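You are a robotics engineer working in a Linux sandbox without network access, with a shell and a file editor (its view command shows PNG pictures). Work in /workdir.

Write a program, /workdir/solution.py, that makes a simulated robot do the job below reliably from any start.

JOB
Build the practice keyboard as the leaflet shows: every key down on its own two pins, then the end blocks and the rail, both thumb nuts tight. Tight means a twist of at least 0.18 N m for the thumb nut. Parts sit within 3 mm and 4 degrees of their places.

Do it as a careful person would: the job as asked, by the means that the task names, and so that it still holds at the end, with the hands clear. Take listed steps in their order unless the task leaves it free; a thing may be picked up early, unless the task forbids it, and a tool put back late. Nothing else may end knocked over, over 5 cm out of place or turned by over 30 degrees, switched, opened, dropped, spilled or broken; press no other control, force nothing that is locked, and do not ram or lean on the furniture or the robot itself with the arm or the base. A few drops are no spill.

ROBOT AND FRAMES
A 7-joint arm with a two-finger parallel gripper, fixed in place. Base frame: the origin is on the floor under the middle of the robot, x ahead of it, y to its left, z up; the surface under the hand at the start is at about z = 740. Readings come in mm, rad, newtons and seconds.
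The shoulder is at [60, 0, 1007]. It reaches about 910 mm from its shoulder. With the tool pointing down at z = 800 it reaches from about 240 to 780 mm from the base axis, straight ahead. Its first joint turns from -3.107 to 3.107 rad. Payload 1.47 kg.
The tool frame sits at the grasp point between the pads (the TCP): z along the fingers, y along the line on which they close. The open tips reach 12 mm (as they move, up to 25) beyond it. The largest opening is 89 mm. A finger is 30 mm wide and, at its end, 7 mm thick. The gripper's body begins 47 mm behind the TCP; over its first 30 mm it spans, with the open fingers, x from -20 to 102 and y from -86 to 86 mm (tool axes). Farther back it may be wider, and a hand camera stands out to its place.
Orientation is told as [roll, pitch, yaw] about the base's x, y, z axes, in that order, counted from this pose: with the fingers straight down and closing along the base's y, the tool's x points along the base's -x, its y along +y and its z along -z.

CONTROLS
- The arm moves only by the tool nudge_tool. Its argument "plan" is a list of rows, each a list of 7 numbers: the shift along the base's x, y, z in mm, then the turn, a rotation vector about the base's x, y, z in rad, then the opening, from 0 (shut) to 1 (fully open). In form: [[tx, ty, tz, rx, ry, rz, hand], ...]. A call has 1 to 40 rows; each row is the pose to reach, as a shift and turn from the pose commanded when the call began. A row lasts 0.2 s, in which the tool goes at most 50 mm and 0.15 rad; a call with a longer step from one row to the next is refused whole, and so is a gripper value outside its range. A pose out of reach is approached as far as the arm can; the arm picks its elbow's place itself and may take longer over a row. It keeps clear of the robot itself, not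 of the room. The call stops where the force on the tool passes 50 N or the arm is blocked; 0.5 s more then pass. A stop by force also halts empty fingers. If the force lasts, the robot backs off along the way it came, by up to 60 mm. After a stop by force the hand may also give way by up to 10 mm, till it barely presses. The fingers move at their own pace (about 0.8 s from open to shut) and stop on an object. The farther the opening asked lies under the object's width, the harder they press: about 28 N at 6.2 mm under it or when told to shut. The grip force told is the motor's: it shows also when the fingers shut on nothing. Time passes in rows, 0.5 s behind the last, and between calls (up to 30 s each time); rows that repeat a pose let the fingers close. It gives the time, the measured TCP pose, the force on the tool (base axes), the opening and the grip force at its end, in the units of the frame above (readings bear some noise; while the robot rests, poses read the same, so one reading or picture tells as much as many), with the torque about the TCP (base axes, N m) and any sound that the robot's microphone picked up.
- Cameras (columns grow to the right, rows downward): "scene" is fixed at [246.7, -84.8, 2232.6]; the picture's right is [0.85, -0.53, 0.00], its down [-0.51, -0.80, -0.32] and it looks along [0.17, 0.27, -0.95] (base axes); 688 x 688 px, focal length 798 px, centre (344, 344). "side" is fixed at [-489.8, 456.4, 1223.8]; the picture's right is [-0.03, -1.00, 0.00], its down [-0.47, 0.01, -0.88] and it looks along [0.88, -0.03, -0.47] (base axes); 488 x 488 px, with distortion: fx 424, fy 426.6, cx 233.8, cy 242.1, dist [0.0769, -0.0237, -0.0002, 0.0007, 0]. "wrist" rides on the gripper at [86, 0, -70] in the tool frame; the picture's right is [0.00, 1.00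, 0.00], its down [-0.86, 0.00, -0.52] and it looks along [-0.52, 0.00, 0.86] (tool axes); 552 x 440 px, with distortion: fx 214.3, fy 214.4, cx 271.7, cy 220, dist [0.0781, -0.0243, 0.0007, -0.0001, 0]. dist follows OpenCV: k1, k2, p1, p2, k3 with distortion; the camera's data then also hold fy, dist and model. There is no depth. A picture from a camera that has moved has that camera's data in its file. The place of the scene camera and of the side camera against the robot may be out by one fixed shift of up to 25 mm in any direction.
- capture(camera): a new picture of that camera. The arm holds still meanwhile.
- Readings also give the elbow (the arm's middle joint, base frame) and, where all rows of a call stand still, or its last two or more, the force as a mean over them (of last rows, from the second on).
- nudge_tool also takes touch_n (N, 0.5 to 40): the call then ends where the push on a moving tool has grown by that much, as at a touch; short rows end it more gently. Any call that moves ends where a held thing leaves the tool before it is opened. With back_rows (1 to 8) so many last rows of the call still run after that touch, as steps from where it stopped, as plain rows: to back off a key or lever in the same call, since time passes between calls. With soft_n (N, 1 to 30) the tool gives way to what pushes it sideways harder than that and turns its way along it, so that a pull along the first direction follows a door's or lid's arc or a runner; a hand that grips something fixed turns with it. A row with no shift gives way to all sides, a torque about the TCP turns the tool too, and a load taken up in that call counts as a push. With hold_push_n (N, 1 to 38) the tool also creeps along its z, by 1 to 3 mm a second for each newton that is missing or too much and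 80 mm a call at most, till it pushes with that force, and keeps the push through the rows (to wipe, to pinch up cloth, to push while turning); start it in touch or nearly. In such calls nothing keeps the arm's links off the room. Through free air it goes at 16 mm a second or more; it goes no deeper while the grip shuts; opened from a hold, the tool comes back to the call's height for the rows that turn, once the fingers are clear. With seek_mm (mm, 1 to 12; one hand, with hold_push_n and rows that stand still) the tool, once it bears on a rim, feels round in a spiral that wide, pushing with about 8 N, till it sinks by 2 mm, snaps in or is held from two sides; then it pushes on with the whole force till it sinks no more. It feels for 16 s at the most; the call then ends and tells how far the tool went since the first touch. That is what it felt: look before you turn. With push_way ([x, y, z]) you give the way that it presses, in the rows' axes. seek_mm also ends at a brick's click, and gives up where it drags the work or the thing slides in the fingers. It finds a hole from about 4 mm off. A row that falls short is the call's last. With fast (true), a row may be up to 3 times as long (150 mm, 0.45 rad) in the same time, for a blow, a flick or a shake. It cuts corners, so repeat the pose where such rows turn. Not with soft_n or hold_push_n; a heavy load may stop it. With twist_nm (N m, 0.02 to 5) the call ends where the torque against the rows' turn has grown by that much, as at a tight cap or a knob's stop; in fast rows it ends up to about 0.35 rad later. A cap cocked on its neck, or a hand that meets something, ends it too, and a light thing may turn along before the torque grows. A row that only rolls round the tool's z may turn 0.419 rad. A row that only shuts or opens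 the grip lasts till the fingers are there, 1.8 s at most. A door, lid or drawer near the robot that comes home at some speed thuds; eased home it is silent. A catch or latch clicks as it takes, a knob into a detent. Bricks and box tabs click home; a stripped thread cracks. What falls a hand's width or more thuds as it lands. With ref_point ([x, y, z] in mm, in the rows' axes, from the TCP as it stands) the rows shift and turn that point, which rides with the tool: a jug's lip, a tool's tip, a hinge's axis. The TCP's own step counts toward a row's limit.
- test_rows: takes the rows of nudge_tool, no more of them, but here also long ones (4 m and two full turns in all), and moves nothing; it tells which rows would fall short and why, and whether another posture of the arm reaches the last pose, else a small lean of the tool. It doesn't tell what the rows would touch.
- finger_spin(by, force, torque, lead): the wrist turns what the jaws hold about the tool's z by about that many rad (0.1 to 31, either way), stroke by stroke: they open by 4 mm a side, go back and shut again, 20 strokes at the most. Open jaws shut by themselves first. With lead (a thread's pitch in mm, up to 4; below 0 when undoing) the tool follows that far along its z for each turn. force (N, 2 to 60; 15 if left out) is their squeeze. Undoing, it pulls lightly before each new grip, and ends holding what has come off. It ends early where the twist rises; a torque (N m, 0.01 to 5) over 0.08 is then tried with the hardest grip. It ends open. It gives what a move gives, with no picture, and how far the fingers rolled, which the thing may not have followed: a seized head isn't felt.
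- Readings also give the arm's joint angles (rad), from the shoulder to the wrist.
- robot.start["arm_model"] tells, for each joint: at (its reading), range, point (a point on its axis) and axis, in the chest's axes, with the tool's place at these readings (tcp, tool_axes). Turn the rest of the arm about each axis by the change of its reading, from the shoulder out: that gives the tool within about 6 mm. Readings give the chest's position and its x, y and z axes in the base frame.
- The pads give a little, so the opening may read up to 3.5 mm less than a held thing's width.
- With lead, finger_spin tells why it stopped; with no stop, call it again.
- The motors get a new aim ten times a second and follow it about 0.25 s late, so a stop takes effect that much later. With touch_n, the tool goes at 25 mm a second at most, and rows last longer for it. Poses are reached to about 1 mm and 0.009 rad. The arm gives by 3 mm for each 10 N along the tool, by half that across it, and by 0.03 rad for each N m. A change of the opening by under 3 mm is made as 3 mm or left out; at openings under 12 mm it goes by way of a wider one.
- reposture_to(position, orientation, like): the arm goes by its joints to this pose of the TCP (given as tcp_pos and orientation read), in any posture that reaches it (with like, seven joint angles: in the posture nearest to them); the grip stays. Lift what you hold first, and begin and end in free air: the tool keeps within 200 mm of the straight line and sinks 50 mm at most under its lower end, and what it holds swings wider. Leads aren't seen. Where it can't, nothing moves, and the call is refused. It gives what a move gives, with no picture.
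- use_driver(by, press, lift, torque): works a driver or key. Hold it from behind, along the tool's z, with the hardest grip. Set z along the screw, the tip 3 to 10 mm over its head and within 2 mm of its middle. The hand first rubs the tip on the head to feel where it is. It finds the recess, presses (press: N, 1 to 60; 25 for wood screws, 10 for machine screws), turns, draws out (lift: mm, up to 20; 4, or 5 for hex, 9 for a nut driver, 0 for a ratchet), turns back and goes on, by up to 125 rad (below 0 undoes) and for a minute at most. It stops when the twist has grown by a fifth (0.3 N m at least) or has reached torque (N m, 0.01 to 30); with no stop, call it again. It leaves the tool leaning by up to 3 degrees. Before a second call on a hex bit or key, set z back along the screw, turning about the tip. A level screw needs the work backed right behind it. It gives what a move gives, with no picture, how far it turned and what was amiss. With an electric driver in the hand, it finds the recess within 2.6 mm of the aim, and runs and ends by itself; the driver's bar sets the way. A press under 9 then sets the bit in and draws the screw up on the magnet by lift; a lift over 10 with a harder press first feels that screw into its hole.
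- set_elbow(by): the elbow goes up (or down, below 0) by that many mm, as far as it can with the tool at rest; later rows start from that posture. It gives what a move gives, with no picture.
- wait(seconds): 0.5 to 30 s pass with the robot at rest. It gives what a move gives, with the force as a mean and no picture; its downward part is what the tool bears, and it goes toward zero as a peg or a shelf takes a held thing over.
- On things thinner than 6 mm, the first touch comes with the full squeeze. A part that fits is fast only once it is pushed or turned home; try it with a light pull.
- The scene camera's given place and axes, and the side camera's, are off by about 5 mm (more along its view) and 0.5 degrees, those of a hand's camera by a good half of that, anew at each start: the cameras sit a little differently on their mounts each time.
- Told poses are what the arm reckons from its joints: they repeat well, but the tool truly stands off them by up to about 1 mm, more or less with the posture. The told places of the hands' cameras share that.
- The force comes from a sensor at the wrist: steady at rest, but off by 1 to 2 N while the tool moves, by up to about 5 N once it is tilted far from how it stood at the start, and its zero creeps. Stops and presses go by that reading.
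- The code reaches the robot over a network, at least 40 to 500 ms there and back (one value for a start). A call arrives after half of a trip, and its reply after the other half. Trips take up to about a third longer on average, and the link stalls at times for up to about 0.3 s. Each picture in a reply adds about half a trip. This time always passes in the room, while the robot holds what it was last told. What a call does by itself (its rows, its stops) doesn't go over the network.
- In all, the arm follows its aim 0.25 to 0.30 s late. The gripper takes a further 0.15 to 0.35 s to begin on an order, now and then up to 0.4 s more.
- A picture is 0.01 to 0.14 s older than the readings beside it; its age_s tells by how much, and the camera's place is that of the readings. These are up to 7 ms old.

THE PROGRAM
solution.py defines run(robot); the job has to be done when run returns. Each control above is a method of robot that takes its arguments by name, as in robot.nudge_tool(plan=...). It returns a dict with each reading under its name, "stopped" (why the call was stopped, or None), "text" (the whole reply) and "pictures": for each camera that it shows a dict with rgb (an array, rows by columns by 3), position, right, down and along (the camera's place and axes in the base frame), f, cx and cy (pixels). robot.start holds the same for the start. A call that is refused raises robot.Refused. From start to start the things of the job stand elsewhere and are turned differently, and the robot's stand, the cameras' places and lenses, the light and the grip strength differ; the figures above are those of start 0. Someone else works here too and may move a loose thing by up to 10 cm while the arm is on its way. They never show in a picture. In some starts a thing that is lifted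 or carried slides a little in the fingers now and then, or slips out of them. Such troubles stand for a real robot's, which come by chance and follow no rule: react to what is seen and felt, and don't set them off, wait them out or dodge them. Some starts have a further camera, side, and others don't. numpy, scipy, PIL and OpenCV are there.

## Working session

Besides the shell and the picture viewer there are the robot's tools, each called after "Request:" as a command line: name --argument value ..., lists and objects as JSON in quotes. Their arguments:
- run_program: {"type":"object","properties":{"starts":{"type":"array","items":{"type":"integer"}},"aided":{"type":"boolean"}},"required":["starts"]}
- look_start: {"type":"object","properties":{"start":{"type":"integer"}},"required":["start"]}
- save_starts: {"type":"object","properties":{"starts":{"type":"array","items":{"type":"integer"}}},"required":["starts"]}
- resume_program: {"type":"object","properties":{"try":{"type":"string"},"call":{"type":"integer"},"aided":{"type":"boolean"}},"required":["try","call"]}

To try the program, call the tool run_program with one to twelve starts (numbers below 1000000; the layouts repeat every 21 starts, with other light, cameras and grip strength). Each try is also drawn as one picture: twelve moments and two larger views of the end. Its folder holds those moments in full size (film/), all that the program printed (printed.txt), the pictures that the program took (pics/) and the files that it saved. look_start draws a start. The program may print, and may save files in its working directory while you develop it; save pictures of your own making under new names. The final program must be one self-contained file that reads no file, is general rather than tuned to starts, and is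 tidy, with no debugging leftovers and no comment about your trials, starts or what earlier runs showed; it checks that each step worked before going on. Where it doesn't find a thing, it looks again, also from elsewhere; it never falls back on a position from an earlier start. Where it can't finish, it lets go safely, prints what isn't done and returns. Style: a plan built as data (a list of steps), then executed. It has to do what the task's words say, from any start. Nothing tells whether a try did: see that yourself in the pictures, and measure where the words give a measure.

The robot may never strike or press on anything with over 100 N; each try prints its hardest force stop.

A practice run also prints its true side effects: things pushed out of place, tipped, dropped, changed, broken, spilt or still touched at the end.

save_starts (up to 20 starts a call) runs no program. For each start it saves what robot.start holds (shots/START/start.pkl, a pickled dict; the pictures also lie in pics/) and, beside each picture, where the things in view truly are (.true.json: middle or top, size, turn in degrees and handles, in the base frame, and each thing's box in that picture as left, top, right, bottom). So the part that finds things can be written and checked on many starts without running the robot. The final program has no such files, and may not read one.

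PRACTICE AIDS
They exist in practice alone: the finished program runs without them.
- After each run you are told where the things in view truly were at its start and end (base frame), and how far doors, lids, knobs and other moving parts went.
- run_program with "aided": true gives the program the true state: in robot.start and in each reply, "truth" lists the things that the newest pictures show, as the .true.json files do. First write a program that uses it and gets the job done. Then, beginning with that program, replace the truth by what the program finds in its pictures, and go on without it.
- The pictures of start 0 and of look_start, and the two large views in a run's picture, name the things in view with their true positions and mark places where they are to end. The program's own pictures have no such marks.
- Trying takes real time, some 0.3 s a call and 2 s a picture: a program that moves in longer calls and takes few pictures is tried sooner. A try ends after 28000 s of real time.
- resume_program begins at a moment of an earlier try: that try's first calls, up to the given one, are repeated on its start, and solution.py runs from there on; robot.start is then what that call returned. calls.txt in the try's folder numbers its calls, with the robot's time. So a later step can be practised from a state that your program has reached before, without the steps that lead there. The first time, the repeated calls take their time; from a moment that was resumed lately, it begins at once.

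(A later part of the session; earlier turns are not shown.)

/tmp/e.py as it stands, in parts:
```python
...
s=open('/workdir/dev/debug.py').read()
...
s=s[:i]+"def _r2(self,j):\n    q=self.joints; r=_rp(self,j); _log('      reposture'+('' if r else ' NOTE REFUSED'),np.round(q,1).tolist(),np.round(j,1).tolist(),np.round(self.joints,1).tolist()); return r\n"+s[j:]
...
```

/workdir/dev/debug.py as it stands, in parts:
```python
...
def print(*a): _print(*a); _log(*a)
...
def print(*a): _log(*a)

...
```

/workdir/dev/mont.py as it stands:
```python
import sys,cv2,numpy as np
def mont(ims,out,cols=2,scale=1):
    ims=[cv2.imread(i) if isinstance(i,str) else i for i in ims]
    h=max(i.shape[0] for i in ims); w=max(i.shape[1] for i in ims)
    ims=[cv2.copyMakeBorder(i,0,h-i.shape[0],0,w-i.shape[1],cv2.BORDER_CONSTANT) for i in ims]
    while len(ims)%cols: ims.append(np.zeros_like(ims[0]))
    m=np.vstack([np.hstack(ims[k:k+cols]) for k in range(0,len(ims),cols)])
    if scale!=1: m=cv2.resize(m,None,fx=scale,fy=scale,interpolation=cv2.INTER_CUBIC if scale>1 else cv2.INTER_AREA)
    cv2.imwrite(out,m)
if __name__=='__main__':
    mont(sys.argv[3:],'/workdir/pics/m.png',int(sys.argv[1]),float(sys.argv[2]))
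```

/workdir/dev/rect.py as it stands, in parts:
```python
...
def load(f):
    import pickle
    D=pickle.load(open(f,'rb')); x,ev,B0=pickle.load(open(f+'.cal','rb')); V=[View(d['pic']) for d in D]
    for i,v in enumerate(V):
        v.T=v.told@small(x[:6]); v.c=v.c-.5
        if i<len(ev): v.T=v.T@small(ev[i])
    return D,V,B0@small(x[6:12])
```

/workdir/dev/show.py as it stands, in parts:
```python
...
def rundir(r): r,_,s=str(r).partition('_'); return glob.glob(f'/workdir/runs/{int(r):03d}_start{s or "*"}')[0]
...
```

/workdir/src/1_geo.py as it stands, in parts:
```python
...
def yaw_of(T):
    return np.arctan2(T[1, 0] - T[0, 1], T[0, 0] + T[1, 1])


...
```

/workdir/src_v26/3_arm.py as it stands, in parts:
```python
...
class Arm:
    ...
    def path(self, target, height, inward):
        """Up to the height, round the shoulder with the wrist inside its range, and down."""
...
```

Request:
run_program --starts '[21,22,23,24,25,26,27,28,29,30,31,32]'

```text
start 21: the program ran to its end; ended at 1538 s after 659 calls; force stops 0; side effects: none; picture: runs/026_start21/film.png
truly, at the start (base frame, mm): key bed middle [494.0, 298.0, 776.0], turned 48.0 degrees; red dot piano key middle [349.0, 390.0, 750.0], turned 140.0 degrees; orange dot piano key middle [648.0, 130.0, 750.0], turned 47.0 degrees; yellow dot piano key middle [552.0, 26.0, 750.0], turned 39.0 degrees; green dot piano key middle [396.0, 665.0, 750.0], turned -164.0 degrees; blue dot piano key middle [122.0, 333.0, 750.0], turned -133.0 degrees; purple dot piano key middle [619.0, 56.0, 750.0], turned 37.0 degrees; pink dot piano key middle [201.0, 469.0, 750.0], turned -112.0 degrees; wide red dot piano key middle [736.0, 213.0, 750.0], turned 57.0 degrees;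 black piano key middle [37.0, 533.0, 755.0], turned -9.0 degrees; black piano key middle [331.0, 517.0, 755.0], turned -165.0 degrees; black piano key middle [486.0, -26.0, 755.0], turned 29.0 degrees; black piano key middle [669.0, 182.0, 755.0], turned 40.0 degrees; black piano key middle [865.0, -12.0, 755.0], turned -180.0 degrees; end block middle [237.0, 736.0, 755.0], turned 113.0 degrees; end block middle [805.0, 95.0, 755.0], turned -45.0 degrees
truly, at the end (base frame, mm): key bed middle [492.0, 299.0, 776.0], turned 47.0 degrees; red dot piano key middle [436.0, 239.0, 772.0], turned 47.0 degrees; orange dot piano key middle [452.0, 256.0, 772.0], turned 47.0 degrees; yellow dot piano key middle [468.0, 273.0, 772.0], turned 47.0 degrees; green dot piano key middle [484.0, 290.0, 772.0], turned 47.0 degrees; blue dot piano key middle [500.0, 308.0, 772.0], turned 47.0 degrees; purple dot piano key middle [516.0, 325.0, 772.0], turned 47.0 degrees; pink dot piano key middle [532.0, 342.0, 772.0], turned 47.0 degrees; wide red dot piano key middle [549.0, 359.0, 772.0], turned 47.0 degrees; black piano key middle [507.0, 353.0, 777.0], turned 47.0 degrees; black piano key middle [443.0, 284.0, 777.0], turned 47.0 degrees; black piano key middle [471.0, 314.0, 777.0], turned 47.0 degrees; black piano key middle [423.0, 263.0, 777.0], turned 47.0 degrees; black piano key middle [489.0, 334.0, 777.0], turned 47.0 degrees; end block middle [567.0, 380.0, 770.0], turned 47.0 degrees; end block middle [417.0, 218.0, 770.0], turned 47.0 degrees

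start 22: the program ran to its end; ended at 1350 s after 585 calls; force stops 0; side effects: none; picture: runs/026_start22/film.png
truly, at the start (base frame, mm): key bed middle [570.0, -8.0, 776.0], turned -92.0 degrees; red dot piano key middle [452.0, 286.0, 750.0], turned 14.0 degrees; orange dot piano key middle [589.0, -314.0, 750.0], turned 2.0 degrees; yellow dot piano key middle [442.0, -275.0, 750.0], turned -12.0 degrees; green dot piano key middle [719.0, 244.0, 750.0], turned -176.0 degrees; blue dot piano key middle [372.0, 338.0, 750.0], turned -1.0 degrees; purple dot piano key middle [460.0, -431.0, 750.0], turned 106.0 degrees; pink dot piano key middle [573.0, 269.0, 750.0], turned -157.0 degrees; wide red dot piano key middle [725.0, -259.0, 750.0], turned -5.0 degrees; black piano key middle [558.0, 534.0, 755.0], turned -106.0 degrees; black piano key middle [719.0, 45.0, 755.0], turned 164.0 degrees; black piano key middle [372.0, -260.0, 755.0], turned -165.0 degrees; black piano key middle [659.0, -251.0, 755.0], turned -11.0 degrees; black piano key middle [540.0, -251.0, 755.0], turned 6.0 degrees; end block middle [520.0, 450.0, 755.0], turned -101.0 degrees; end block middle [672.0, -491.0, 755.0], turned 116.0 degrees
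truly, at the end (base frame, mm): key bed middle [570.0, -8.0, 776.0], turned -93.0 degrees; red dot piano key middle [573.0, 74.0, 772.0], turned -93.0 degrees; orange dot piano key middle [572.0, 51.0, 772.0], turned -93.0 degrees; yellow dot piano key middle [572.0, 27.0, 772.0], turned -92.0 degrees; green dot piano key middle [570.0, 4.0, 772.0], turned -93.0 degrees; blue dot piano key middle [569.0, -20.0, 772.0], turned -93.0 degrees; purple dot piano key middle [568.0, -43.0, 772.0], turned -93.0 degrees; pink dot piano key middle [568.0, -67.0, 772.0], turned -92.0 degrees; wide red dot piano key middle [567.0, -90.0, 772.0], turned -93.0 degrees; black piano key middle [594.0, -59.0, 777.0], turned -93.0 degrees; black piano key middle [599.0, 63.0, 777.0], turned -93.0 degrees; black piano key middle [595.0, -33.0, 777.0], turned -93.0 degrees; black piano key middle [596.0, -6.0, 777.0], turned -93.0 degrees; black piano key middle [598.0, 36.0, 777.0], turned -93.0 degrees; end block middle [575.0, 102.0, 770.0], turned -92.0 degrees; end block middle [565.0, -118.0, 770.0], turned -93.0 degrees

start 23: the program ran to its end; ended at 1399 s after 574 calls; force stops 0; side effects: none; picture: runs/026_start23/film.png
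truly, at the start (base frame, mm): key bed middle [536.0, 87.0, 776.0], turned -86.0 degrees; red dot piano key middle [472.0, 382.0, 750.0], turned -171.0 degrees; orange dot piano key middle [590.0, -166.0, 750.0], turned 0.0 degrees; yellow dot piano key middle [456.0, -165.0, 750.0], turned 2.0 degrees; green dot piano key middle [514.0, 544.0, 750.0], turned 89.0 degrees; blue dot piano key middle [379.0, 308.0, 750.0], turned 2.0 degrees; purple dot piano key middle [501.0, -196.0, 750.0], turned 1.0 degrees; pink dot piano key middle [557.0, 408.0, 750.0], turned 171.0 degrees; wide red dot piano key middle [736.0, -203.0, 750.0], turned 93.0 degrees; black piano key middle [518.0, 252.0, 755.0], turned -90.0 degrees; black piano key middle [712.0, 303.0, 755.0], turned 168.0 degrees; black piano key middle [392.0, -320.0, 755.0], turned -158.0 degrees; black piano key middle [730.0, -47.0, 755.0], turned 0.0 degrees; black piano key middle [543.0, -139.0, 755.0], turned -4.0 degrees; end block middle [739.0, 545.0, 755.0], turned -111.0 degrees; end block middle [675.0, -412.0, 755.0], turned -87.0 degrees
truly, at the end (base frame, mm): key bed middle [535.0, 87.0, 776.0], turned -86.0 degrees; red dot piano key middle [530.0, 169.0, 772.0], turned -86.0 degrees; orange dot piano key middle [531.0, 145.0, 772.0], turned -86.0 degrees; yellow dot piano key middle [533.0, 122.0, 772.0], turned -86.0 degrees; green dot piano key middle [535.0, 99.0, 772.0], turned -86.0 degrees; blue dot piano key middle [536.0, 75.0, 772.0], turned -86.0 degrees; purple dot piano key middle [538.0, 52.0, 772.0], turned -86.0 degrees; pink dot piano key middle [540.0, 29.0, 772.0], turned -86.0 degrees; wide red dot piano key middle [542.0, 5.0, 772.0], turned -86.0 degrees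; black piano key middle [557.0, 161.0, 777.0], turned -86.0 degrees; black piano key middle [564.0, 65.0, 777.0], turned -86.0 degrees; black piano key middle [566.0, 39.0, 777.0], turned -86.0 degrees; black piano key middle [562.0, 92.0, 777.0], turned -86.0 degrees; black piano key middle [559.0, 134.0, 777.0], turned -86.0 degrees; end block middle [527.0, 197.0, 770.0], turned -85.0 degrees; end block middle [544.0, -23.0, 770.0], turned -86.0 degrees

start 24: the program ran to its end; ended at 1364 s after 562 calls; force stops 0; side effects: none; picture: runs/026_start24/film.png
truly, at the start (base frame, mm): key bed middle [428.0, 345.0, 776.0], turned -52.0 degrees; red dot piano key middle [142.0, 491.0, 750.0], turned -135.0 degrees; orange dot piano key middle [611.0, 148.0, 750.0], turned 51.0 degrees; yellow dot piano key middle [519.0, 27.0, 750.0], turned 55.0 degrees; green dot piano key middle [258.0, 696.0, 750.0], turned 141.0 degrees; blue dot piano key middle [70.0, 384.0, 750.0], turned -140.0 degrees; purple dot piano key middle [547.0, 87.0, 750.0], turned 49.0 degrees; pink dot piano key middle [195.0, 521.0, 750.0], turned -134.0 degrees; wide red dot piano key middle [709.0, 239.0, 750.0], turned 40.0 degrees; black piano key middle [120.0, 442.0, 755.0], turned -125.0 degrees; black piano key middle [342.0, 582.0, 755.0], turned 62.0 degrees; black piano key middle [429.0, 13.0, 755.0], turned 45.0 degrees; black piano key middle [649.0, 203.0, 755.0], turned 61.0 degrees; black piano key middle [554.0, 143.0, 755.0], turned 45.0 degrees; end block middle [84.0, 706.0, 755.0], turned -161.0 degrees; end block middle [731.0, -30.0, 755.0], turned -154.0 degrees
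truly, at the end (base frame, mm): key bed middle [428.0, 345.0, 776.0], turned -53.0 degrees; red dot piano key middle [378.0, 411.0, 772.0], turned -53.0 degrees; orange dot piano key middle [392.0, 392.0, 772.0], turned -53.0 degrees; yellow dot piano key middle [407.0, 374.0, 772.0], turned -53.0 degrees; green dot piano key middle [421.0, 355.0, 772.0], turned -53.0 degrees; blue dot piano key middle [435.0, 336.0, 772.0], turned -53.0 degrees; purple dot piano key middle [449.0, 317.0, 772.0], turned -53.0 degrees; pink dot piano key middle [464.0, 299.0, 772.0], turned -53.0 degrees; wide red dot piano key middle [478.0, 281.0, 772.0], turned -53.0 degrees; black piano key middle [463.0, 343.0, 777.0], turned -53.0 degrees; black piano key middle [422.0, 397.0, 777.0], turned -52.0 degrees; black piano key middle [480.0, 322.0, 777.0], turned -53.0 degrees; black piano key middle [447.0, 364.0, 777.0], turned -53.0 degrees; black piano key middle [405.0, 419.0, 777.0], turned -53.0 degrees; end block middle [494.0, 258.0, 770.0], turned -52.0 degrees; end block middle [361.0, 433.0, 770.0], turned -52.0 degrees

start 25: the program ran to its end; ended at 1841 s after 790 calls; force stops 0; side effects: none; picture: runs/026_start25/film.png
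truly, at the start (base frame, mm): key bed middle [407.0, 407.0, 776.0], turned -45.0 degrees; red dot piano key middle [178.0, 538.0, 750.0], turned -147.0 degrees; orange dot piano key middle [735.0, 217.0, 750.0], turned -49.0 degrees; yellow dot piano key middle [393.0, 204.0, 750.0], turned 42.0 degrees; green dot piano key middle [131.0, 455.0, 750.0], turned -122.0 degrees; blue dot piano key middle [46.0, 431.0, 750.0], turned 50.0 degrees; purple dot piano key middle [556.0, 148.0, 750.0], turned 53.0 degrees; pink dot piano key middle [254.0, 618.0, 750.0], turned 38.0 degrees; wide red dot piano key middle [524.0, 519.0, 750.0], turned -132.0 degrees; black piano key middle [179.0, 732.0, 755.0], turned 121.0 degrees; black piano key middle [315.0, 726.0, 755.0], turned -52.0 degrees; black piano key middle [238.0, 235.0, 755.0], turned 45.0 degrees; black piano key middle [684.0, 284.0, 755.0], turned 124.0 degrees; black piano key middle [568.0, 232.0, 755.0], turned 37.0 degrees; end block middle [90.0, 805.0, 755.0], turned -14.0 degrees; end block middle [813.0, 192.0, 755.0], turned -55.0 degrees
truly, at the end (base frame, mm): key bed middle [407.0, 406.0, 776.0], turned -45.0 degrees; red dot piano key middle [349.0, 465.0, 772.0], turned -45.0 degrees; orange dot piano key middle [366.0, 449.0, 772.0], turned -45.0 degrees; yellow dot piano key middle [383.0, 432.0, 772.0], turned -45.0 degrees; green dot piano key middle [399.0, 415.0, 772.0], turned -45.0 degrees; blue dot piano key middle [415.0, 398.0, 772.0], turned -46.0 degrees; purple dot piano key middle [432.0, 381.0, 772.0], turned -46.0 degrees; pink dot piano key middle [449.0, 365.0, 772.0], turned -46.0 degrees; wide red dot piano key middle [464.0, 348.0, 772.0], turned -45.0 degrees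; black piano key middle [461.0, 389.0, 777.0], turned -45.0 degrees; black piano key middle [443.0, 408.0, 777.0], turned -45.0 degrees; black piano key middle [395.0, 457.0, 777.0], turned -45.0 degrees; black piano key middle [424.0, 427.0, 777.0], turned -45.0 degrees; black piano key middle [375.0, 477.0, 777.0], turned -46.0 degrees; end block middle [484.0, 328.0, 770.0], turned -45.0 degrees; end block middle [329.0, 485.0, 770.0], turned -45.0 degrees

start 26: the program ran to its end; ended at 1446 s after 589 calls; force stops 0; side effects: none; picture: runs/026_start26/film.png
truly, at the start (base frame, mm): key bed middle [500.0, 115.0, 776.0], turned -97.0 degrees; red dot piano key middle [404.0, 415.0, 750.0], turned 177.0 degrees; orange dot piano key middle [518.0, -178.0, 750.0], turned -3.0 degrees; yellow dot piano key middle [371.0, -209.0, 750.0], turned -13.0 degrees; green dot piano key middle [642.0, 440.0, 750.0], turned -84.0 degrees; blue dot piano key middle [292.0, 376.0, 750.0], turned 0.0 degrees; purple dot piano key middle [273.0, -189.0, 750.0], turned 163.0 degrees; pink dot piano key middle [470.0, 376.0, 750.0], turned 178.0 degrees; wide red dot piano key middle [651.0, -281.0, 750.0], turned -177.0 degrees; black piano key middle [345.0, 345.0, 755.0], turned -169.0 degrees; black piano key middle [517.0, 355.0, 755.0], turned -176.0 degrees; black piano key middle [345.0, -59.0, 755.0], turned -95.0 degrees; black piano key middle [664.0, -53.0, 755.0], turned 176.0 degrees; black piano key middle [445.0, -152.0, 755.0], turned -3.0 degrees; end block middle [567.0, 610.0, 755.0], turned -123.0 degrees; end block middle [522.0, -399.0, 755.0], turned 138.0 degrees
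truly, at the end (base frame, mm): key bed middle [499.0, 114.0, 776.0], turned -98.0 degrees; red dot piano key middle [510.0, 195.0, 772.0], turned -98.0 degrees; orange dot piano key middle [507.0, 172.0, 772.0], turned -98.0 degrees; yellow dot piano key middle [504.0, 148.0, 772.0], turned -98.0 degrees; green dot piano key middle [501.0, 125.0, 772.0], turned -98.0 degrees; blue dot piano key middle [498.0, 102.0, 772.0], turned -98.0 degrees; purple dot piano key middle [495.0, 79.0, 772.0], turned -98.0 degrees; pink dot piano key middle [491.0, 55.0, 772.0], turned -98.0 degrees; wide red dot piano key middle [489.0, 32.0, 772.0], turned -98.0 degrees; black piano key middle [519.0, 60.0, 777.0], turned -98.0 degrees; black piano key middle [526.0, 113.0, 777.0], turned -98.0 degrees; black piano key middle [535.0, 182.0, 777.0], turned -98.0 degrees; black piano key middle [531.0, 154.0, 777.0], turned -97.0 degrees; black piano key middle [523.0, 87.0, 777.0], turned -98.0 degrees; end block middle [514.0, 222.0, 770.0], turned -98.0 degrees; end block middle [484.0, 4.0, 770.0], turned -98.0 degrees

start 27: the program ran to its end; ended at 1760 s after 706 calls; force stops 0; side effects: none; picture: runs/026_start27/film.png
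truly, at the start (base frame, mm): key bed middle [413.0, 438.0, 776.0], turned -45.0 degrees; red dot piano key middle [208.0, 588.0, 750.0], turned -157.0 degrees; orange dot piano key middle [589.0, 271.0, 750.0], turned 44.0 degrees; yellow dot piano key middle [283.0, 225.0, 750.0], turned 51.0 degrees; green dot piano key middle [246.0, 682.0, 750.0], turned -135.0 degrees; blue dot piano key middle [20.0, 535.0, 750.0], turned 26.0 degrees; purple dot piano key middle [762.0, 35.0, 750.0], turned -99.0 degrees; pink dot piano key middle [77.0, 695.0, 750.0], turned 139.0 degrees; wide red dot piano key middle [680.0, 300.0, 750.0], turned 43.0 degrees; black piano key middle [132.0, 441.0, 755.0], turned 152.0 degrees; black piano key middle [294.0, 759.0, 755.0], turned -135.0 degrees; black piano key middle [478.0, 89.0, 755.0], turned 49.0 degrees; black piano key middle [562.0, 216.0, 755.0], turned 64.0 degrees; black piano key middle [487.0, 199.0, 755.0], turned 58.0 degrees; end block middle [3.0, 739.0, 755.0], turned -41.0 degrees; end block middle [873.0, 166.0, 755.0], turned -154.0 degrees
truly, at the end (base frame, mm): key bed middle [413.0, 438.0, 776.0], turned -45.0 degrees; red dot piano key middle [355.0, 497.0, 772.0], turned -45.0 degrees; orange dot piano key middle [372.0, 480.0, 772.0], turned -45.0 degrees; yellow dot piano key middle [388.0, 463.0, 772.0], turned -46.0 degrees; green dot piano key middle [405.0, 446.0, 772.0], turned -46.0 degrees; blue dot piano key middle [421.0, 430.0, 772.0], turned -46.0 degrees; purple dot piano key middle [437.0, 413.0, 772.0], turned -46.0 degrees; pink dot piano key middle [454.0, 396.0, 772.0], turned -45.0 degrees; wide red dot piano key middle [471.0, 380.0, 772.0], turned -46.0 degrees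; black piano key middle [429.0, 459.0, 777.0], turned -46.0 degrees; black piano key middle [448.0, 440.0, 777.0], turned -46.0 degrees; black piano key middle [467.0, 421.0, 777.0], turned -45.0 degrees; black piano key middle [400.0, 488.0, 777.0], turned -46.0 degrees; black piano key middle [381.0, 508.0, 777.0], turned -45.0 degrees; end block middle [335.0, 516.0, 770.0], turned -45.0 degrees; end block middle [490.0, 360.0, 770.0], turned -46.0 degrees

start 28: the program ran to its end; ended at 1614 s after 653 calls; force stops 0; side effects: none; picture: runs/026_start28/film.png
truly, at the start (base frame, mm): key bed middle [460.0, 56.0, 776.0], turned -87.0 degrees; red dot piano key middle [395.0, 332.0, 750.0], turned 178.0 degrees; orange dot piano key middle [495.0, -223.0, 750.0], turned -1.0 degrees; yellow dot piano key middle [333.0, -233.0, 750.0], turned 1.0 degrees; green dot piano key middle [679.0, 326.0, 750.0], turned -103.0 degrees; blue dot piano key middle [279.0, 392.0, 750.0], turned -177.0 degrees; purple dot piano key middle [399.0, -197.0, 750.0], turned 6.0 degrees; pink dot piano key middle [473.0, 304.0, 750.0], turned 163.0 degrees; wide red dot piano key middle [561.0, -372.0, 750.0], turned -97.0 degrees; black piano key middle [354.0, 279.0, 755.0], turned 175.0 degrees; black piano key middle [630.0, 204.0, 755.0], turned -177.0 degrees; black piano key middle [261.0, -233.0, 755.0], turned 0.0 degrees; black piano key middle [627.0, -118.0, 755.0], turned -29.0 degrees; black piano key middle [451.0, -201.0, 755.0], turned -5.0 degrees; end block middle [478.0, 530.0, 755.0], turned -129.0 degrees; end block middle [602.0, -470.0, 755.0], turned 116.0 degrees
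truly, at the end (base frame, mm): key bed middle [459.0, 56.0, 776.0], turned -87.0 degrees; red dot piano key middle [454.0, 138.0, 772.0], turned -87.0 degrees; orange dot piano key middle [456.0, 115.0, 772.0], turned -87.0 degrees; yellow dot piano key middle [457.0, 91.0, 772.0], turned -87.0 degrees; green dot piano key middle [458.0, 68.0, 772.0], turned -87.0 degrees; blue dot piano key middle [459.0, 44.0, 772.0], turned -87.0 degrees; purple dot piano key middle [461.0, 21.0, 772.0], turned -87.0 degrees; pink dot piano key middle [462.0, -3.0, 772.0], turned -87.0 degrees; wide red dot piano key middle [462.0, -26.0, 772.0], turned -87.0 degrees; black piano key middle [485.0, 60.0, 777.0], turned -87.0 degrees; black piano key middle [481.0, 130.0, 777.0], turned -87.0 degrees; black piano key middle [488.0, 7.0, 777.0], turned -87.0 degrees; black piano key middle [483.0, 102.0, 777.0], turned -87.0 degrees; black piano key middle [487.0, 34.0, 777.0], turned -87.0 degrees; end block middle [453.0, 166.0, 770.0], turned -87.0 degrees; end block middle [464.0, -54.0, 770.0], turned -87.0 degrees

start 29: the program ran to its end; ended at 2125 s after 562 calls; force stops 0; side effects: none; picture: runs/026_start29/film.png
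truly, at the start (base frame, mm): key bed middle [524.0, 135.0, 776.0], turned -90.0 degrees; red dot piano key middle [465.0, 640.0, 750.0], turned 177.0 degrees; orange dot piano key middle [550.0, -104.0, 750.0], turned 150.0 degrees; yellow dot piano key middle [384.0, -132.0, 750.0], turned 4.0 degrees; green dot piano key middle [628.0, 427.0, 750.0], turned 179.0 degrees; blue dot piano key middle [367.0, 444.0, 750.0], turned 176.0 degrees; purple dot piano key middle [293.0, -112.0, 750.0], turned 179.0 degrees; pink dot piano key middle [300.0, 391.0, 750.0], turned 1.0 degrees; wide red dot piano key middle [646.0, -120.0, 750.0], turned 0.0 degrees; black piano key middle [685.0, 350.0, 755.0], turned -175.0 degrees; black piano key middle [457.0, 473.0, 755.0], turned -132.0 degrees; black piano key middle [337.0, -92.0, 755.0], turned -2.0 degrees; black piano key middle [706.0, -257.0, 755.0], turned -160.0 degrees; black piano key middle [583.0, -304.0, 755.0], turned 63.0 degrees; end block middle [617.0, 651.0, 755.0], turned -9.0 degrees; end block middle [447.0, -273.0, 755.0], turned -9.0 degrees
truly, at the end (base frame, mm): key bed middle [524.0, 135.0, 776.0], turned -90.0 degrees; red dot piano key middle [524.0, 217.0, 772.0], turned -90.0 degrees; orange dot piano key middle [550.0, -104.0, 750.0], turned 150.0 degrees; yellow dot piano key middle [384.0, -132.0, 750.0], turned 4.0 degrees; green dot piano key middle [628.0, 427.0, 750.0], turned 179.0 degrees; blue dot piano key middle [367.0, 444.0, 750.0], turned 176.0 degrees; purple dot piano key middle [292.0, -112.0, 750.0], turned 178.0 degrees; pink dot piano key middle [300.0, 391.0, 750.0], turned 1.0 degrees; wide red dot piano key middle [646.0, -120.0, 750.0], turned 0.0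 degrees; black piano key middle [685.0, 350.0, 755.0], turned -175.0 degrees; black piano key middle [457.0, 473.0, 755.0], turned -132.0 degrees; black piano key middle [337.0, -92.0, 755.0], turned -2.0 degrees; black piano key middle [706.0, -257.0, 755.0], turned -160.0 degrees; black piano key middle [583.0, -304.0, 755.0], turned 63.0 degrees; end block middle [617.0, 651.0, 755.0], turned -9.0 degrees; end block middle [447.0, -273.0, 755.0], turned -9.0 degrees

start 30: the program ran to its end; ended at 1555 s after 650 calls; force stops 0; side effects: none; picture: runs/026_start30/film.png
truly, at the start (base frame, mm): key bed middle [417.0, 348.0, 776.0], turned -44.0 degrees; red dot piano key middle [187.0, 493.0, 750.0], turned -148.0 degrees; orange dot piano key middle [814.0, 15.0, 750.0], turned -47.0 degrees; yellow dot piano key middle [537.0, 96.0, 750.0], turned 48.0 degrees; green dot piano key middle [344.0, 647.0, 750.0], turned -135.0 degrees; blue dot piano key middle [127.0, 415.0, 750.0], turned -126.0 degrees; purple dot piano key middle [571.0, 150.0, 750.0], turned 53.0 degrees; pink dot piano key middle [245.0, 527.0, 750.0], turned -135.0 degrees; wide red dot piano key middle [753.0, 184.0, 750.0], turned 134.0 degrees; black piano key middle [-9.0, 660.0, 755.0], turned 70.0 degrees; black piano key middle [293.0, 577.0, 755.0], turned -113.0 degrees; black piano key middle [489.0, 54.0, 755.0], turned -149.0 degrees; black piano key middle [642.0, 231.0, 755.0], turned 60.0 degrees; black piano key middle [628.0, 398.0, 755.0], turned -140.0 degrees; end block middle [157.0, 654.0, 755.0], turned -48.0 degrees; end block middle [756.0, 99.0, 755.0], turned -47.0 degrees
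truly, at the end (base frame, mm): key bed middle [417.0, 348.0, 776.0], turned -43.0 degrees; red dot piano key middle [357.0, 405.0, 772.0], turned -44.0 degrees; orange dot piano key middle [374.0, 389.0, 772.0], turned -44.0 degrees; yellow dot piano key middle [391.0, 372.0, 772.0], turned -44.0 degrees; green dot piano key middle [409.0, 356.0, 772.0], turned -44.0 degrees; blue dot piano key middle [426.0, 340.0, 772.0], turned -44.0 degrees; purple dot piano key middle [443.0, 324.0, 772.0], turned -44.0 degrees; pink dot piano key middle [460.0, 308.0, 772.0], turned -43.0 degrees; wide red dot piano key middle [476.0, 291.0, 772.0], turned -44.0 degrees; black piano key middle [472.0, 333.0, 777.0], turned -43.0 degrees; black piano key middle [433.0, 370.0, 777.0], turned -44.0 degrees; black piano key middle [452.0, 351.0, 777.0], turned -44.0 degrees; black piano key middle [403.0, 398.0, 777.0], turned -43.0 degrees; black piano key middle [383.0, 417.0, 777.0], turned -43.0 degrees; end block middle [337.0, 424.0, 770.0], turned -43.0 degrees; end block middle [497.0, 272.0, 770.0], turned -43.0 degrees

start 31: the program ran to its end; ended at 1534 s after 654 calls; force stops 0; side effects: none; picture: runs/026_start31/film.png
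truly, at the start (base frame, mm): key bed middle [403.0, 380.0, 776.0], turned -49.0 degrees; red dot piano key middle [-37.0, 714.0, 750.0], turned -8.0 degrees; orange dot piano key middle [615.0, 169.0, 750.0], turned 48.0 degrees; yellow dot piano key middle [491.0, 58.0, 750.0], turned 38.0 degrees; green dot piano key middle [333.0, 695.0, 750.0], turned -42.0 degrees; blue dot piano key middle [-20.0, 484.0, 750.0], turned -135.0 degrees; purple dot piano key middle [507.0, 118.0, 750.0], turned 46.0 degrees; pink dot piano key middle [230.0, 569.0, 750.0], turned 43.0 degrees; wide red dot piano key middle [695.0, 262.0, 750.0], turned 48.0 degrees; black piano key middle [90.0, 452.0, 755.0], turned 27.0 degrees; black piano key middle [176.0, 468.0, 755.0], turned 50.0 degrees; black piano key middle [372.0, 85.0, 755.0], turned 54.0 degrees; black piano key middle [639.0, 248.0, 755.0], turned 36.0 degrees; black piano key middle [525.0, 168.0, 755.0], turned 37.0 degrees; end block middle [183.0, 768.0, 755.0], turned -146.0 degrees; end block middle [751.0, 19.0, 755.0], turned 111.0 degrees
truly, at the end (base frame, mm): key bed middle [403.0, 380.0, 776.0], turned -49.0 degrees; red dot piano key middle [349.0, 442.0, 772.0], turned -49.0 degrees; orange dot piano key middle [364.0, 425.0, 772.0], turned -49.0 degrees; yellow dot piano key middle [380.0, 407.0, 772.0], turned -49.0 degrees; green dot piano key middle [395.0, 389.0, 772.0], turned -49.0 degrees; blue dot piano key middle [410.0, 371.0, 772.0], turned -49.0 degrees; purple dot piano key middle [426.0, 353.0, 772.0], turned -49.0 degrees; pink dot piano key middle [442.0, 336.0, 772.0], turned -49.0 degrees; wide red dot piano key middle [457.0, 318.0, 772.0], turned -49.0 degrees; black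 piano key middle [456.0, 359.0, 777.0], turned -49.0 degrees; black piano key middle [375.0, 452.0, 777.0], turned -49.0 degrees; black piano key middle [438.0, 379.0, 777.0], turned -49.0 degrees; black piano key middle [421.0, 400.0, 777.0], turned -49.0 degrees; black piano key middle [393.0, 431.0, 777.0], turned -49.0 degrees; end block middle [330.0, 463.0, 770.0], turned -49.0 degrees; end block middle [475.0, 296.0, 770.0], turned -49.0 degrees

start 32: the program ran to its end; ended at 1876 s after 760 calls; force stops 0; side effects: none; picture: runs/026_start32/film.png
truly, at the start (base frame, mm): key bed middle [503.0, -38.0, 776.0], turned 9.0 degrees; red dot piano key middle [402.0, 219.0, 750.0], turned 180.0 degrees; orange dot piano key middle [668.0, -454.0, 750.0], turned -13.0 degrees; yellow dot piano key middle [335.0, -368.0, 750.0], turned -5.0 degrees; green dot piano key middle [595.0, 310.0, 750.0], turned 83.0 degrees; blue dot piano key middle [322.0, 240.0, 750.0], turned 25.0 degrees; purple dot piano key middle [389.0, -304.0, 750.0], turned 2.0 degrees; pink dot piano key middle [454.0, 251.0, 750.0], turned -175.0 degrees; wide red dot piano key middle [592.0, -336.0, 750.0], turned -2.0 degrees; black piano key middle [616.0, 161.0, 755.0], turned 145.0 degrees; black piano key middle [530.0, 171.0, 755.0], turned 165.0 degrees; black piano key middle [268.0, -325.0, 755.0], turned -3.0 degrees; black piano key middle [535.0, -303.0, 755.0], turned 6.0 degrees; black piano key middle [469.0, -337.0, 755.0], turned -25.0 degrees; end block middle [406.0, 482.0, 755.0], turned -4.0 degrees; end block middle [482.0, -556.0, 755.0], turned 39.0 degrees
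truly, at the end (base frame, mm): key bed middle [502.0, -39.0, 776.0], turned 10.0 degrees; red dot piano key middle [421.0, -52.0, 772.0], turned 10.0 degrees; orange dot piano key middle [444.0, -49.0, 772.0], turned 9.0 degrees; yellow dot piano key middle [467.0, -44.0, 772.0], turned 10.0 degrees; green dot piano key middle [490.0, -41.0, 772.0], turned 9.0 degrees; blue dot piano key middle [514.0, -37.0, 772.0], turned 9.0 degrees; purple dot piano key middle [537.0, -33.0, 772.0], turned 9.0 degrees; pink dot piano key middle [560.0, -29.0, 772.0], turned 10.0 degrees; wide red dot piano key middle [583.0, -25.0, 772.0], turned 10.0 degrees; black piano key middle [454.0, -21.0, 777.0], turned 10.0 degrees; black piano key middle [425.0, -25.0, 777.0], turned 10.0 degrees; black piano key middle [547.0, -4.0, 777.0], turned 10.0 degrees; black piano key middle [494.0, -13.0, 777.0], turned 10.0 degrees; black piano key middle [521.0, -9.0, 777.0], turned 10.0 degrees; end block middle [610.0, -20.0, 770.0], turned 10.0 degrees; end block middle [393.0, -58.0, 770.0], turned 10.0 degrees
```

```bash
cd /workdir && python3 dev/short.py 26
```

```text
026_start21 | The keyboard is built. | seats 18 1.21 0.68 -1.2 0.9 | retries 4 | nuts 18 15 3.8T 6.3T 19 15 3.6T 4.5T
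     survey: stock18
026_start22 | The keyboard is built. | seats 18 0.95 0.6 -1.0 0.0 | retries 4 | nuts 19 15 3.6T 0.1T 18 15 3.1T 0.0T
026_start23 | The keyboard is built. | seats 18 0.8 0.63 -0.5 0.5 | retries 1 | nuts 19 15 4.4T 3.3T 19 15 2.5T 5.8 0.6T 3.8T
026_start24 | The keyboard is built. | seats 18 1.55 0.78 -0.6 0.7 | retries 0 | nuts 19 15 3.6T 0.0T 19 15 3.8T 0.0T
     survey: stock18
     left end block@387: it is no longer where it was seen
026_start25 | The keyboard is built. | seats 18 0.76 0.72 -1.5 0.3 | retries 14 | nuts 18 15 3.8T 0.0T 19 15 2.5T 0.0T
     E@75: it is no longer where it was seen
     C sharp@271: it has turned in the fingers, f85=1.41
     right thumb nut@662: k5, it does not go on to its pins, f198=2.49
026_start26 | The keyboard is built. | seats 18 1.1 0.68 -0.7 0.5 | retries 2 | nuts 19 15 3.2T 0.0T 19 15 3.1T 0.0T
026_start27 | The keyboard is built. | seats 18 1.33 0.72 -1.1 0.4 | retries 13 | nuts 18 15 3.1T 0.0T 18 15 3.1T 0.0T
     left thumb nut@528: k5, it does not go on to its pins, f163=2.21
026_start28 | The keyboard is built. | seats 18 1.36 0.65 -0.7 0.7 | retries 6 | nuts 18 15 3.5T 0.0T 19 15 4.9T 4.1T
     D@72: DROP, f22=1.8
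     F sharp@335: it has turned in the fingers, f101=1.44, DROP, f107=1.41
026_start29 | Not done: key D, key E, key F, key G, ke | seats 1 0.45 0.97 -0.1 -0.1 | retries 0 | nuts 
     survey: stock18
     D@119: it lies out of reach, it lies out of reach, it lies out of reach, it lies out of reach, it lies out of reach, it lies out of reach, it lies out of reach, it lies out of reach, it lies out of reach, it lies out of reach, it lies out of reach, it lies out of reach
026_start30 | The keyboard is built. | seats 18 0.89 0.58 -0.4 0.4 | retries 0 | nuts 18 10 8.0 2.1T 0.0T 19 15 3.6T 3.5T
     C@21: it is no longer where it was seen
     F@128: DROP, f39=1.97
     left end block@431: DROP, f121=1.85, DROP, f128=1.47, f132=1.77
     right end block@509: DROP, f146=1.89
026_start31 | The keyboard is built. | seats 18 1.5 0.65 -0.7 0.1 | retries 2 | nuts 18 15 3.1T 0.0T 19 15 3.1T 0.0T
     left thumb nut@515: DROP, f140=1.85, refused, refused, refused, f150=2.32
026_start32 | The keyboard is built. | seats 18 1.49 0.68 -0.7 0.2 | retries 0 | nuts 19 15 2.4T 0.0T 19 15 3.0T 0.0T
     survey: stock17
     A@185: DROP, f58=2.0
     F sharp@337: DROP, f100=1.25
     G sharp@388: DROP, f113=1.43
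     left end block@462: DROP, f133=1.87, f140=2.12, f150=2.03
     right end block@578: no end block is to be seen upright on the table, f177=-0.36, f182=0.0, f188=0.52
```

```bash
cd /workdir
python3 - <<'E'
import sys; sys.path.insert(0,'/workdir/dev')
from show import *
for r in ('26_29','25_8'):
    f=sorted(glob.glob(rundir(r)+'/state*.pkl'),key=lambda f:int(f.split('state')[-1][:-4]))[0]; s=pickle.load(open(f,'rb')); L=s['leaflet']
    print(r,f.split('/')[-1],L[:3,3].round(),round(np.degrees(yaw_of(L))),len(s['table']))
E
grep -v "   fit " runs/026_start29/log.txt | cut -c1-120 | head -24; python3 - <<'E'
import cv2,glob
f=sorted(glob.glob('/workdir/runs/026_start29/pics/*scene.png')); print(f[:3]); cv2.imwrite('/workdir/pics/m.png',cv2.imread(f[0]))
E
```

```text
26_29 state21.pkl [316. -92. 740.] -40 64676
25_8 state22.pkl [728. 109. 741.] -89 56298
    view 1 survey t 0.0 call 1
      reposture [1.6, -0.8, -1.1, 2.1, -0.7, 1.5, -2.4] [1.0, -0.3, -0.7, 2.1, -0.4, 1.4, -2.7] [1.0, -0.3, -0.6, 2.1, -
      reposture [1.0, -0.3, -0.6, 2.1, -0.3, 1.4, -2.7] [0.3, -0.3, -0.1, 2.1, -0.0, 1.3, -3.0] [0.3, -0.3, -0.2, 2.1, -
      travel 1 [0.28, 517.76, 864.33, -2.27, -0.0, 0.0] dq [0.1, 0.0, -0.1, -0.0, 0.0, 0.0, -0.0]
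    view 2 calibrate_wrist t 8.4 call 5
      travel 1 [0.2, 525.68, 863.13, -1.35, -0.0, 0.45] dq [0.1, 0.0, -0.1, -0.0, 0.0, 0.0, -0.0]
    view 3 calibrate_wrist t 15.9 call 7
      travel 1 [0.3, 513.28, 862.91, -0.37, -0.0, -0.1] dq [0.3, 0.0, -0.3, 0.0, 0.1, 0.0, -0.1]
    view 4 calibrate_wrist t 20.6 call 9
      travel 1 [0.3, 462.19, 866.47, 0.42, -0.0, 0.4] dq [0.3, -0.0, -0.3, -0.0, -0.0, 0.0, 0.0]
    view 5 calibrate_wrist t 25.0 call 11
      travel 1 [0.24, 488.95, 866.43, 1.26, -0.0, 0.0] dq [0.3, 0.0, -0.3, 0.0, 0.1, 0.0, -0.1]
    view 6 calibrate_wrist t 31.4 call 13
      travel 1 [0.32, 502.69, 866.01, 2.34, -0.0, 0.45] dq [0.4, 0.0, -0.5, 0.0, 0.2, -0.0, -0.2]
    view 7 calibrate_wrist t 36.1 call 15
      travel 1 [0.26, 512.45, 874.34, 0.26, -0.0, 0.0] dq [0.2, 0.0, -0.2, -0.0, 0.1, 0.0, -0.0]
      ! 48.1 call 18 ['feel_to', 'touch'] stopped in row 13: touch [] [554.9 134.6 779.4] [0.1, 0.2, 0.2] 0.0
      NOTE touch error 0.7 level 739.3
      travel 1 [1.05, 380.0, 1050.04, 0.0, -0.0, 0.45] dq [-0.1, -0.0, 0.1, -0.0, 0.1, 0.0, -0.1]
    view 8 take_stock t 59.2 call 21
      NOTE stock B C D E E F G G black  black  black  black  black  end bl end bl high C rail thumb  18
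== step key C call 21 t 59.2 real 90
      travel 1 [-0.57, 686.42, 875.04, -2.09, -0.0, 0.0] dq [0.3, 0.1, -0.6, -0.0, 0.5, 0.1, -0.2]
    view 9 examine t 72.1 call 23
['/workdir/runs/026_start29/pics/000_scene.png', '/workdir/runs/026_start29/pics/001_scene.png', '/workdir/runs/026_start29/pics/029_scene.png']
```

View /workdir/pics/m.png

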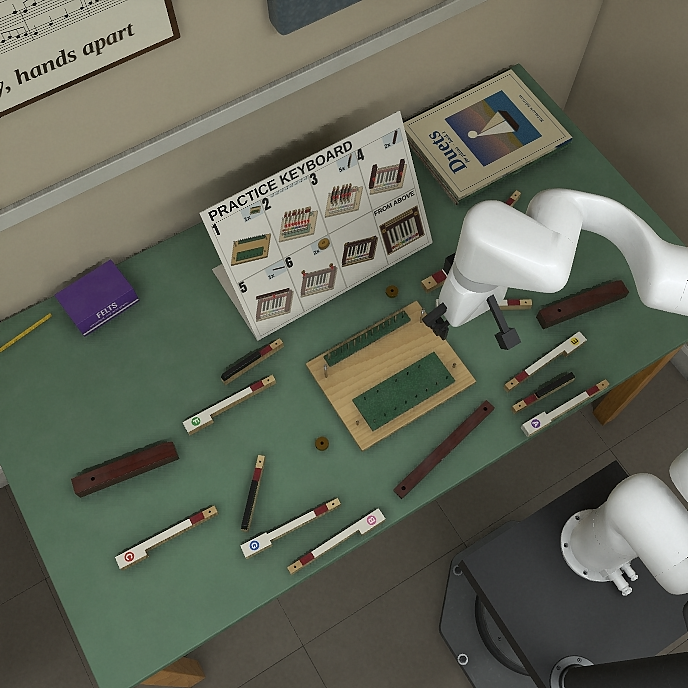

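```bash
cd /workdir && wc -l src/*.py && ls
```

```text
   342 src/1_geo.py
   517 src/2_vision.py
   240 src/3_arm.py
  1028 src/4_build.py
  2127 total
dev
pics
runs
shots
solution.py
src
src_v14
src_v15
src_v16
src_v18b
src_v21
src_v23
src_v25
src_v26
start0
```

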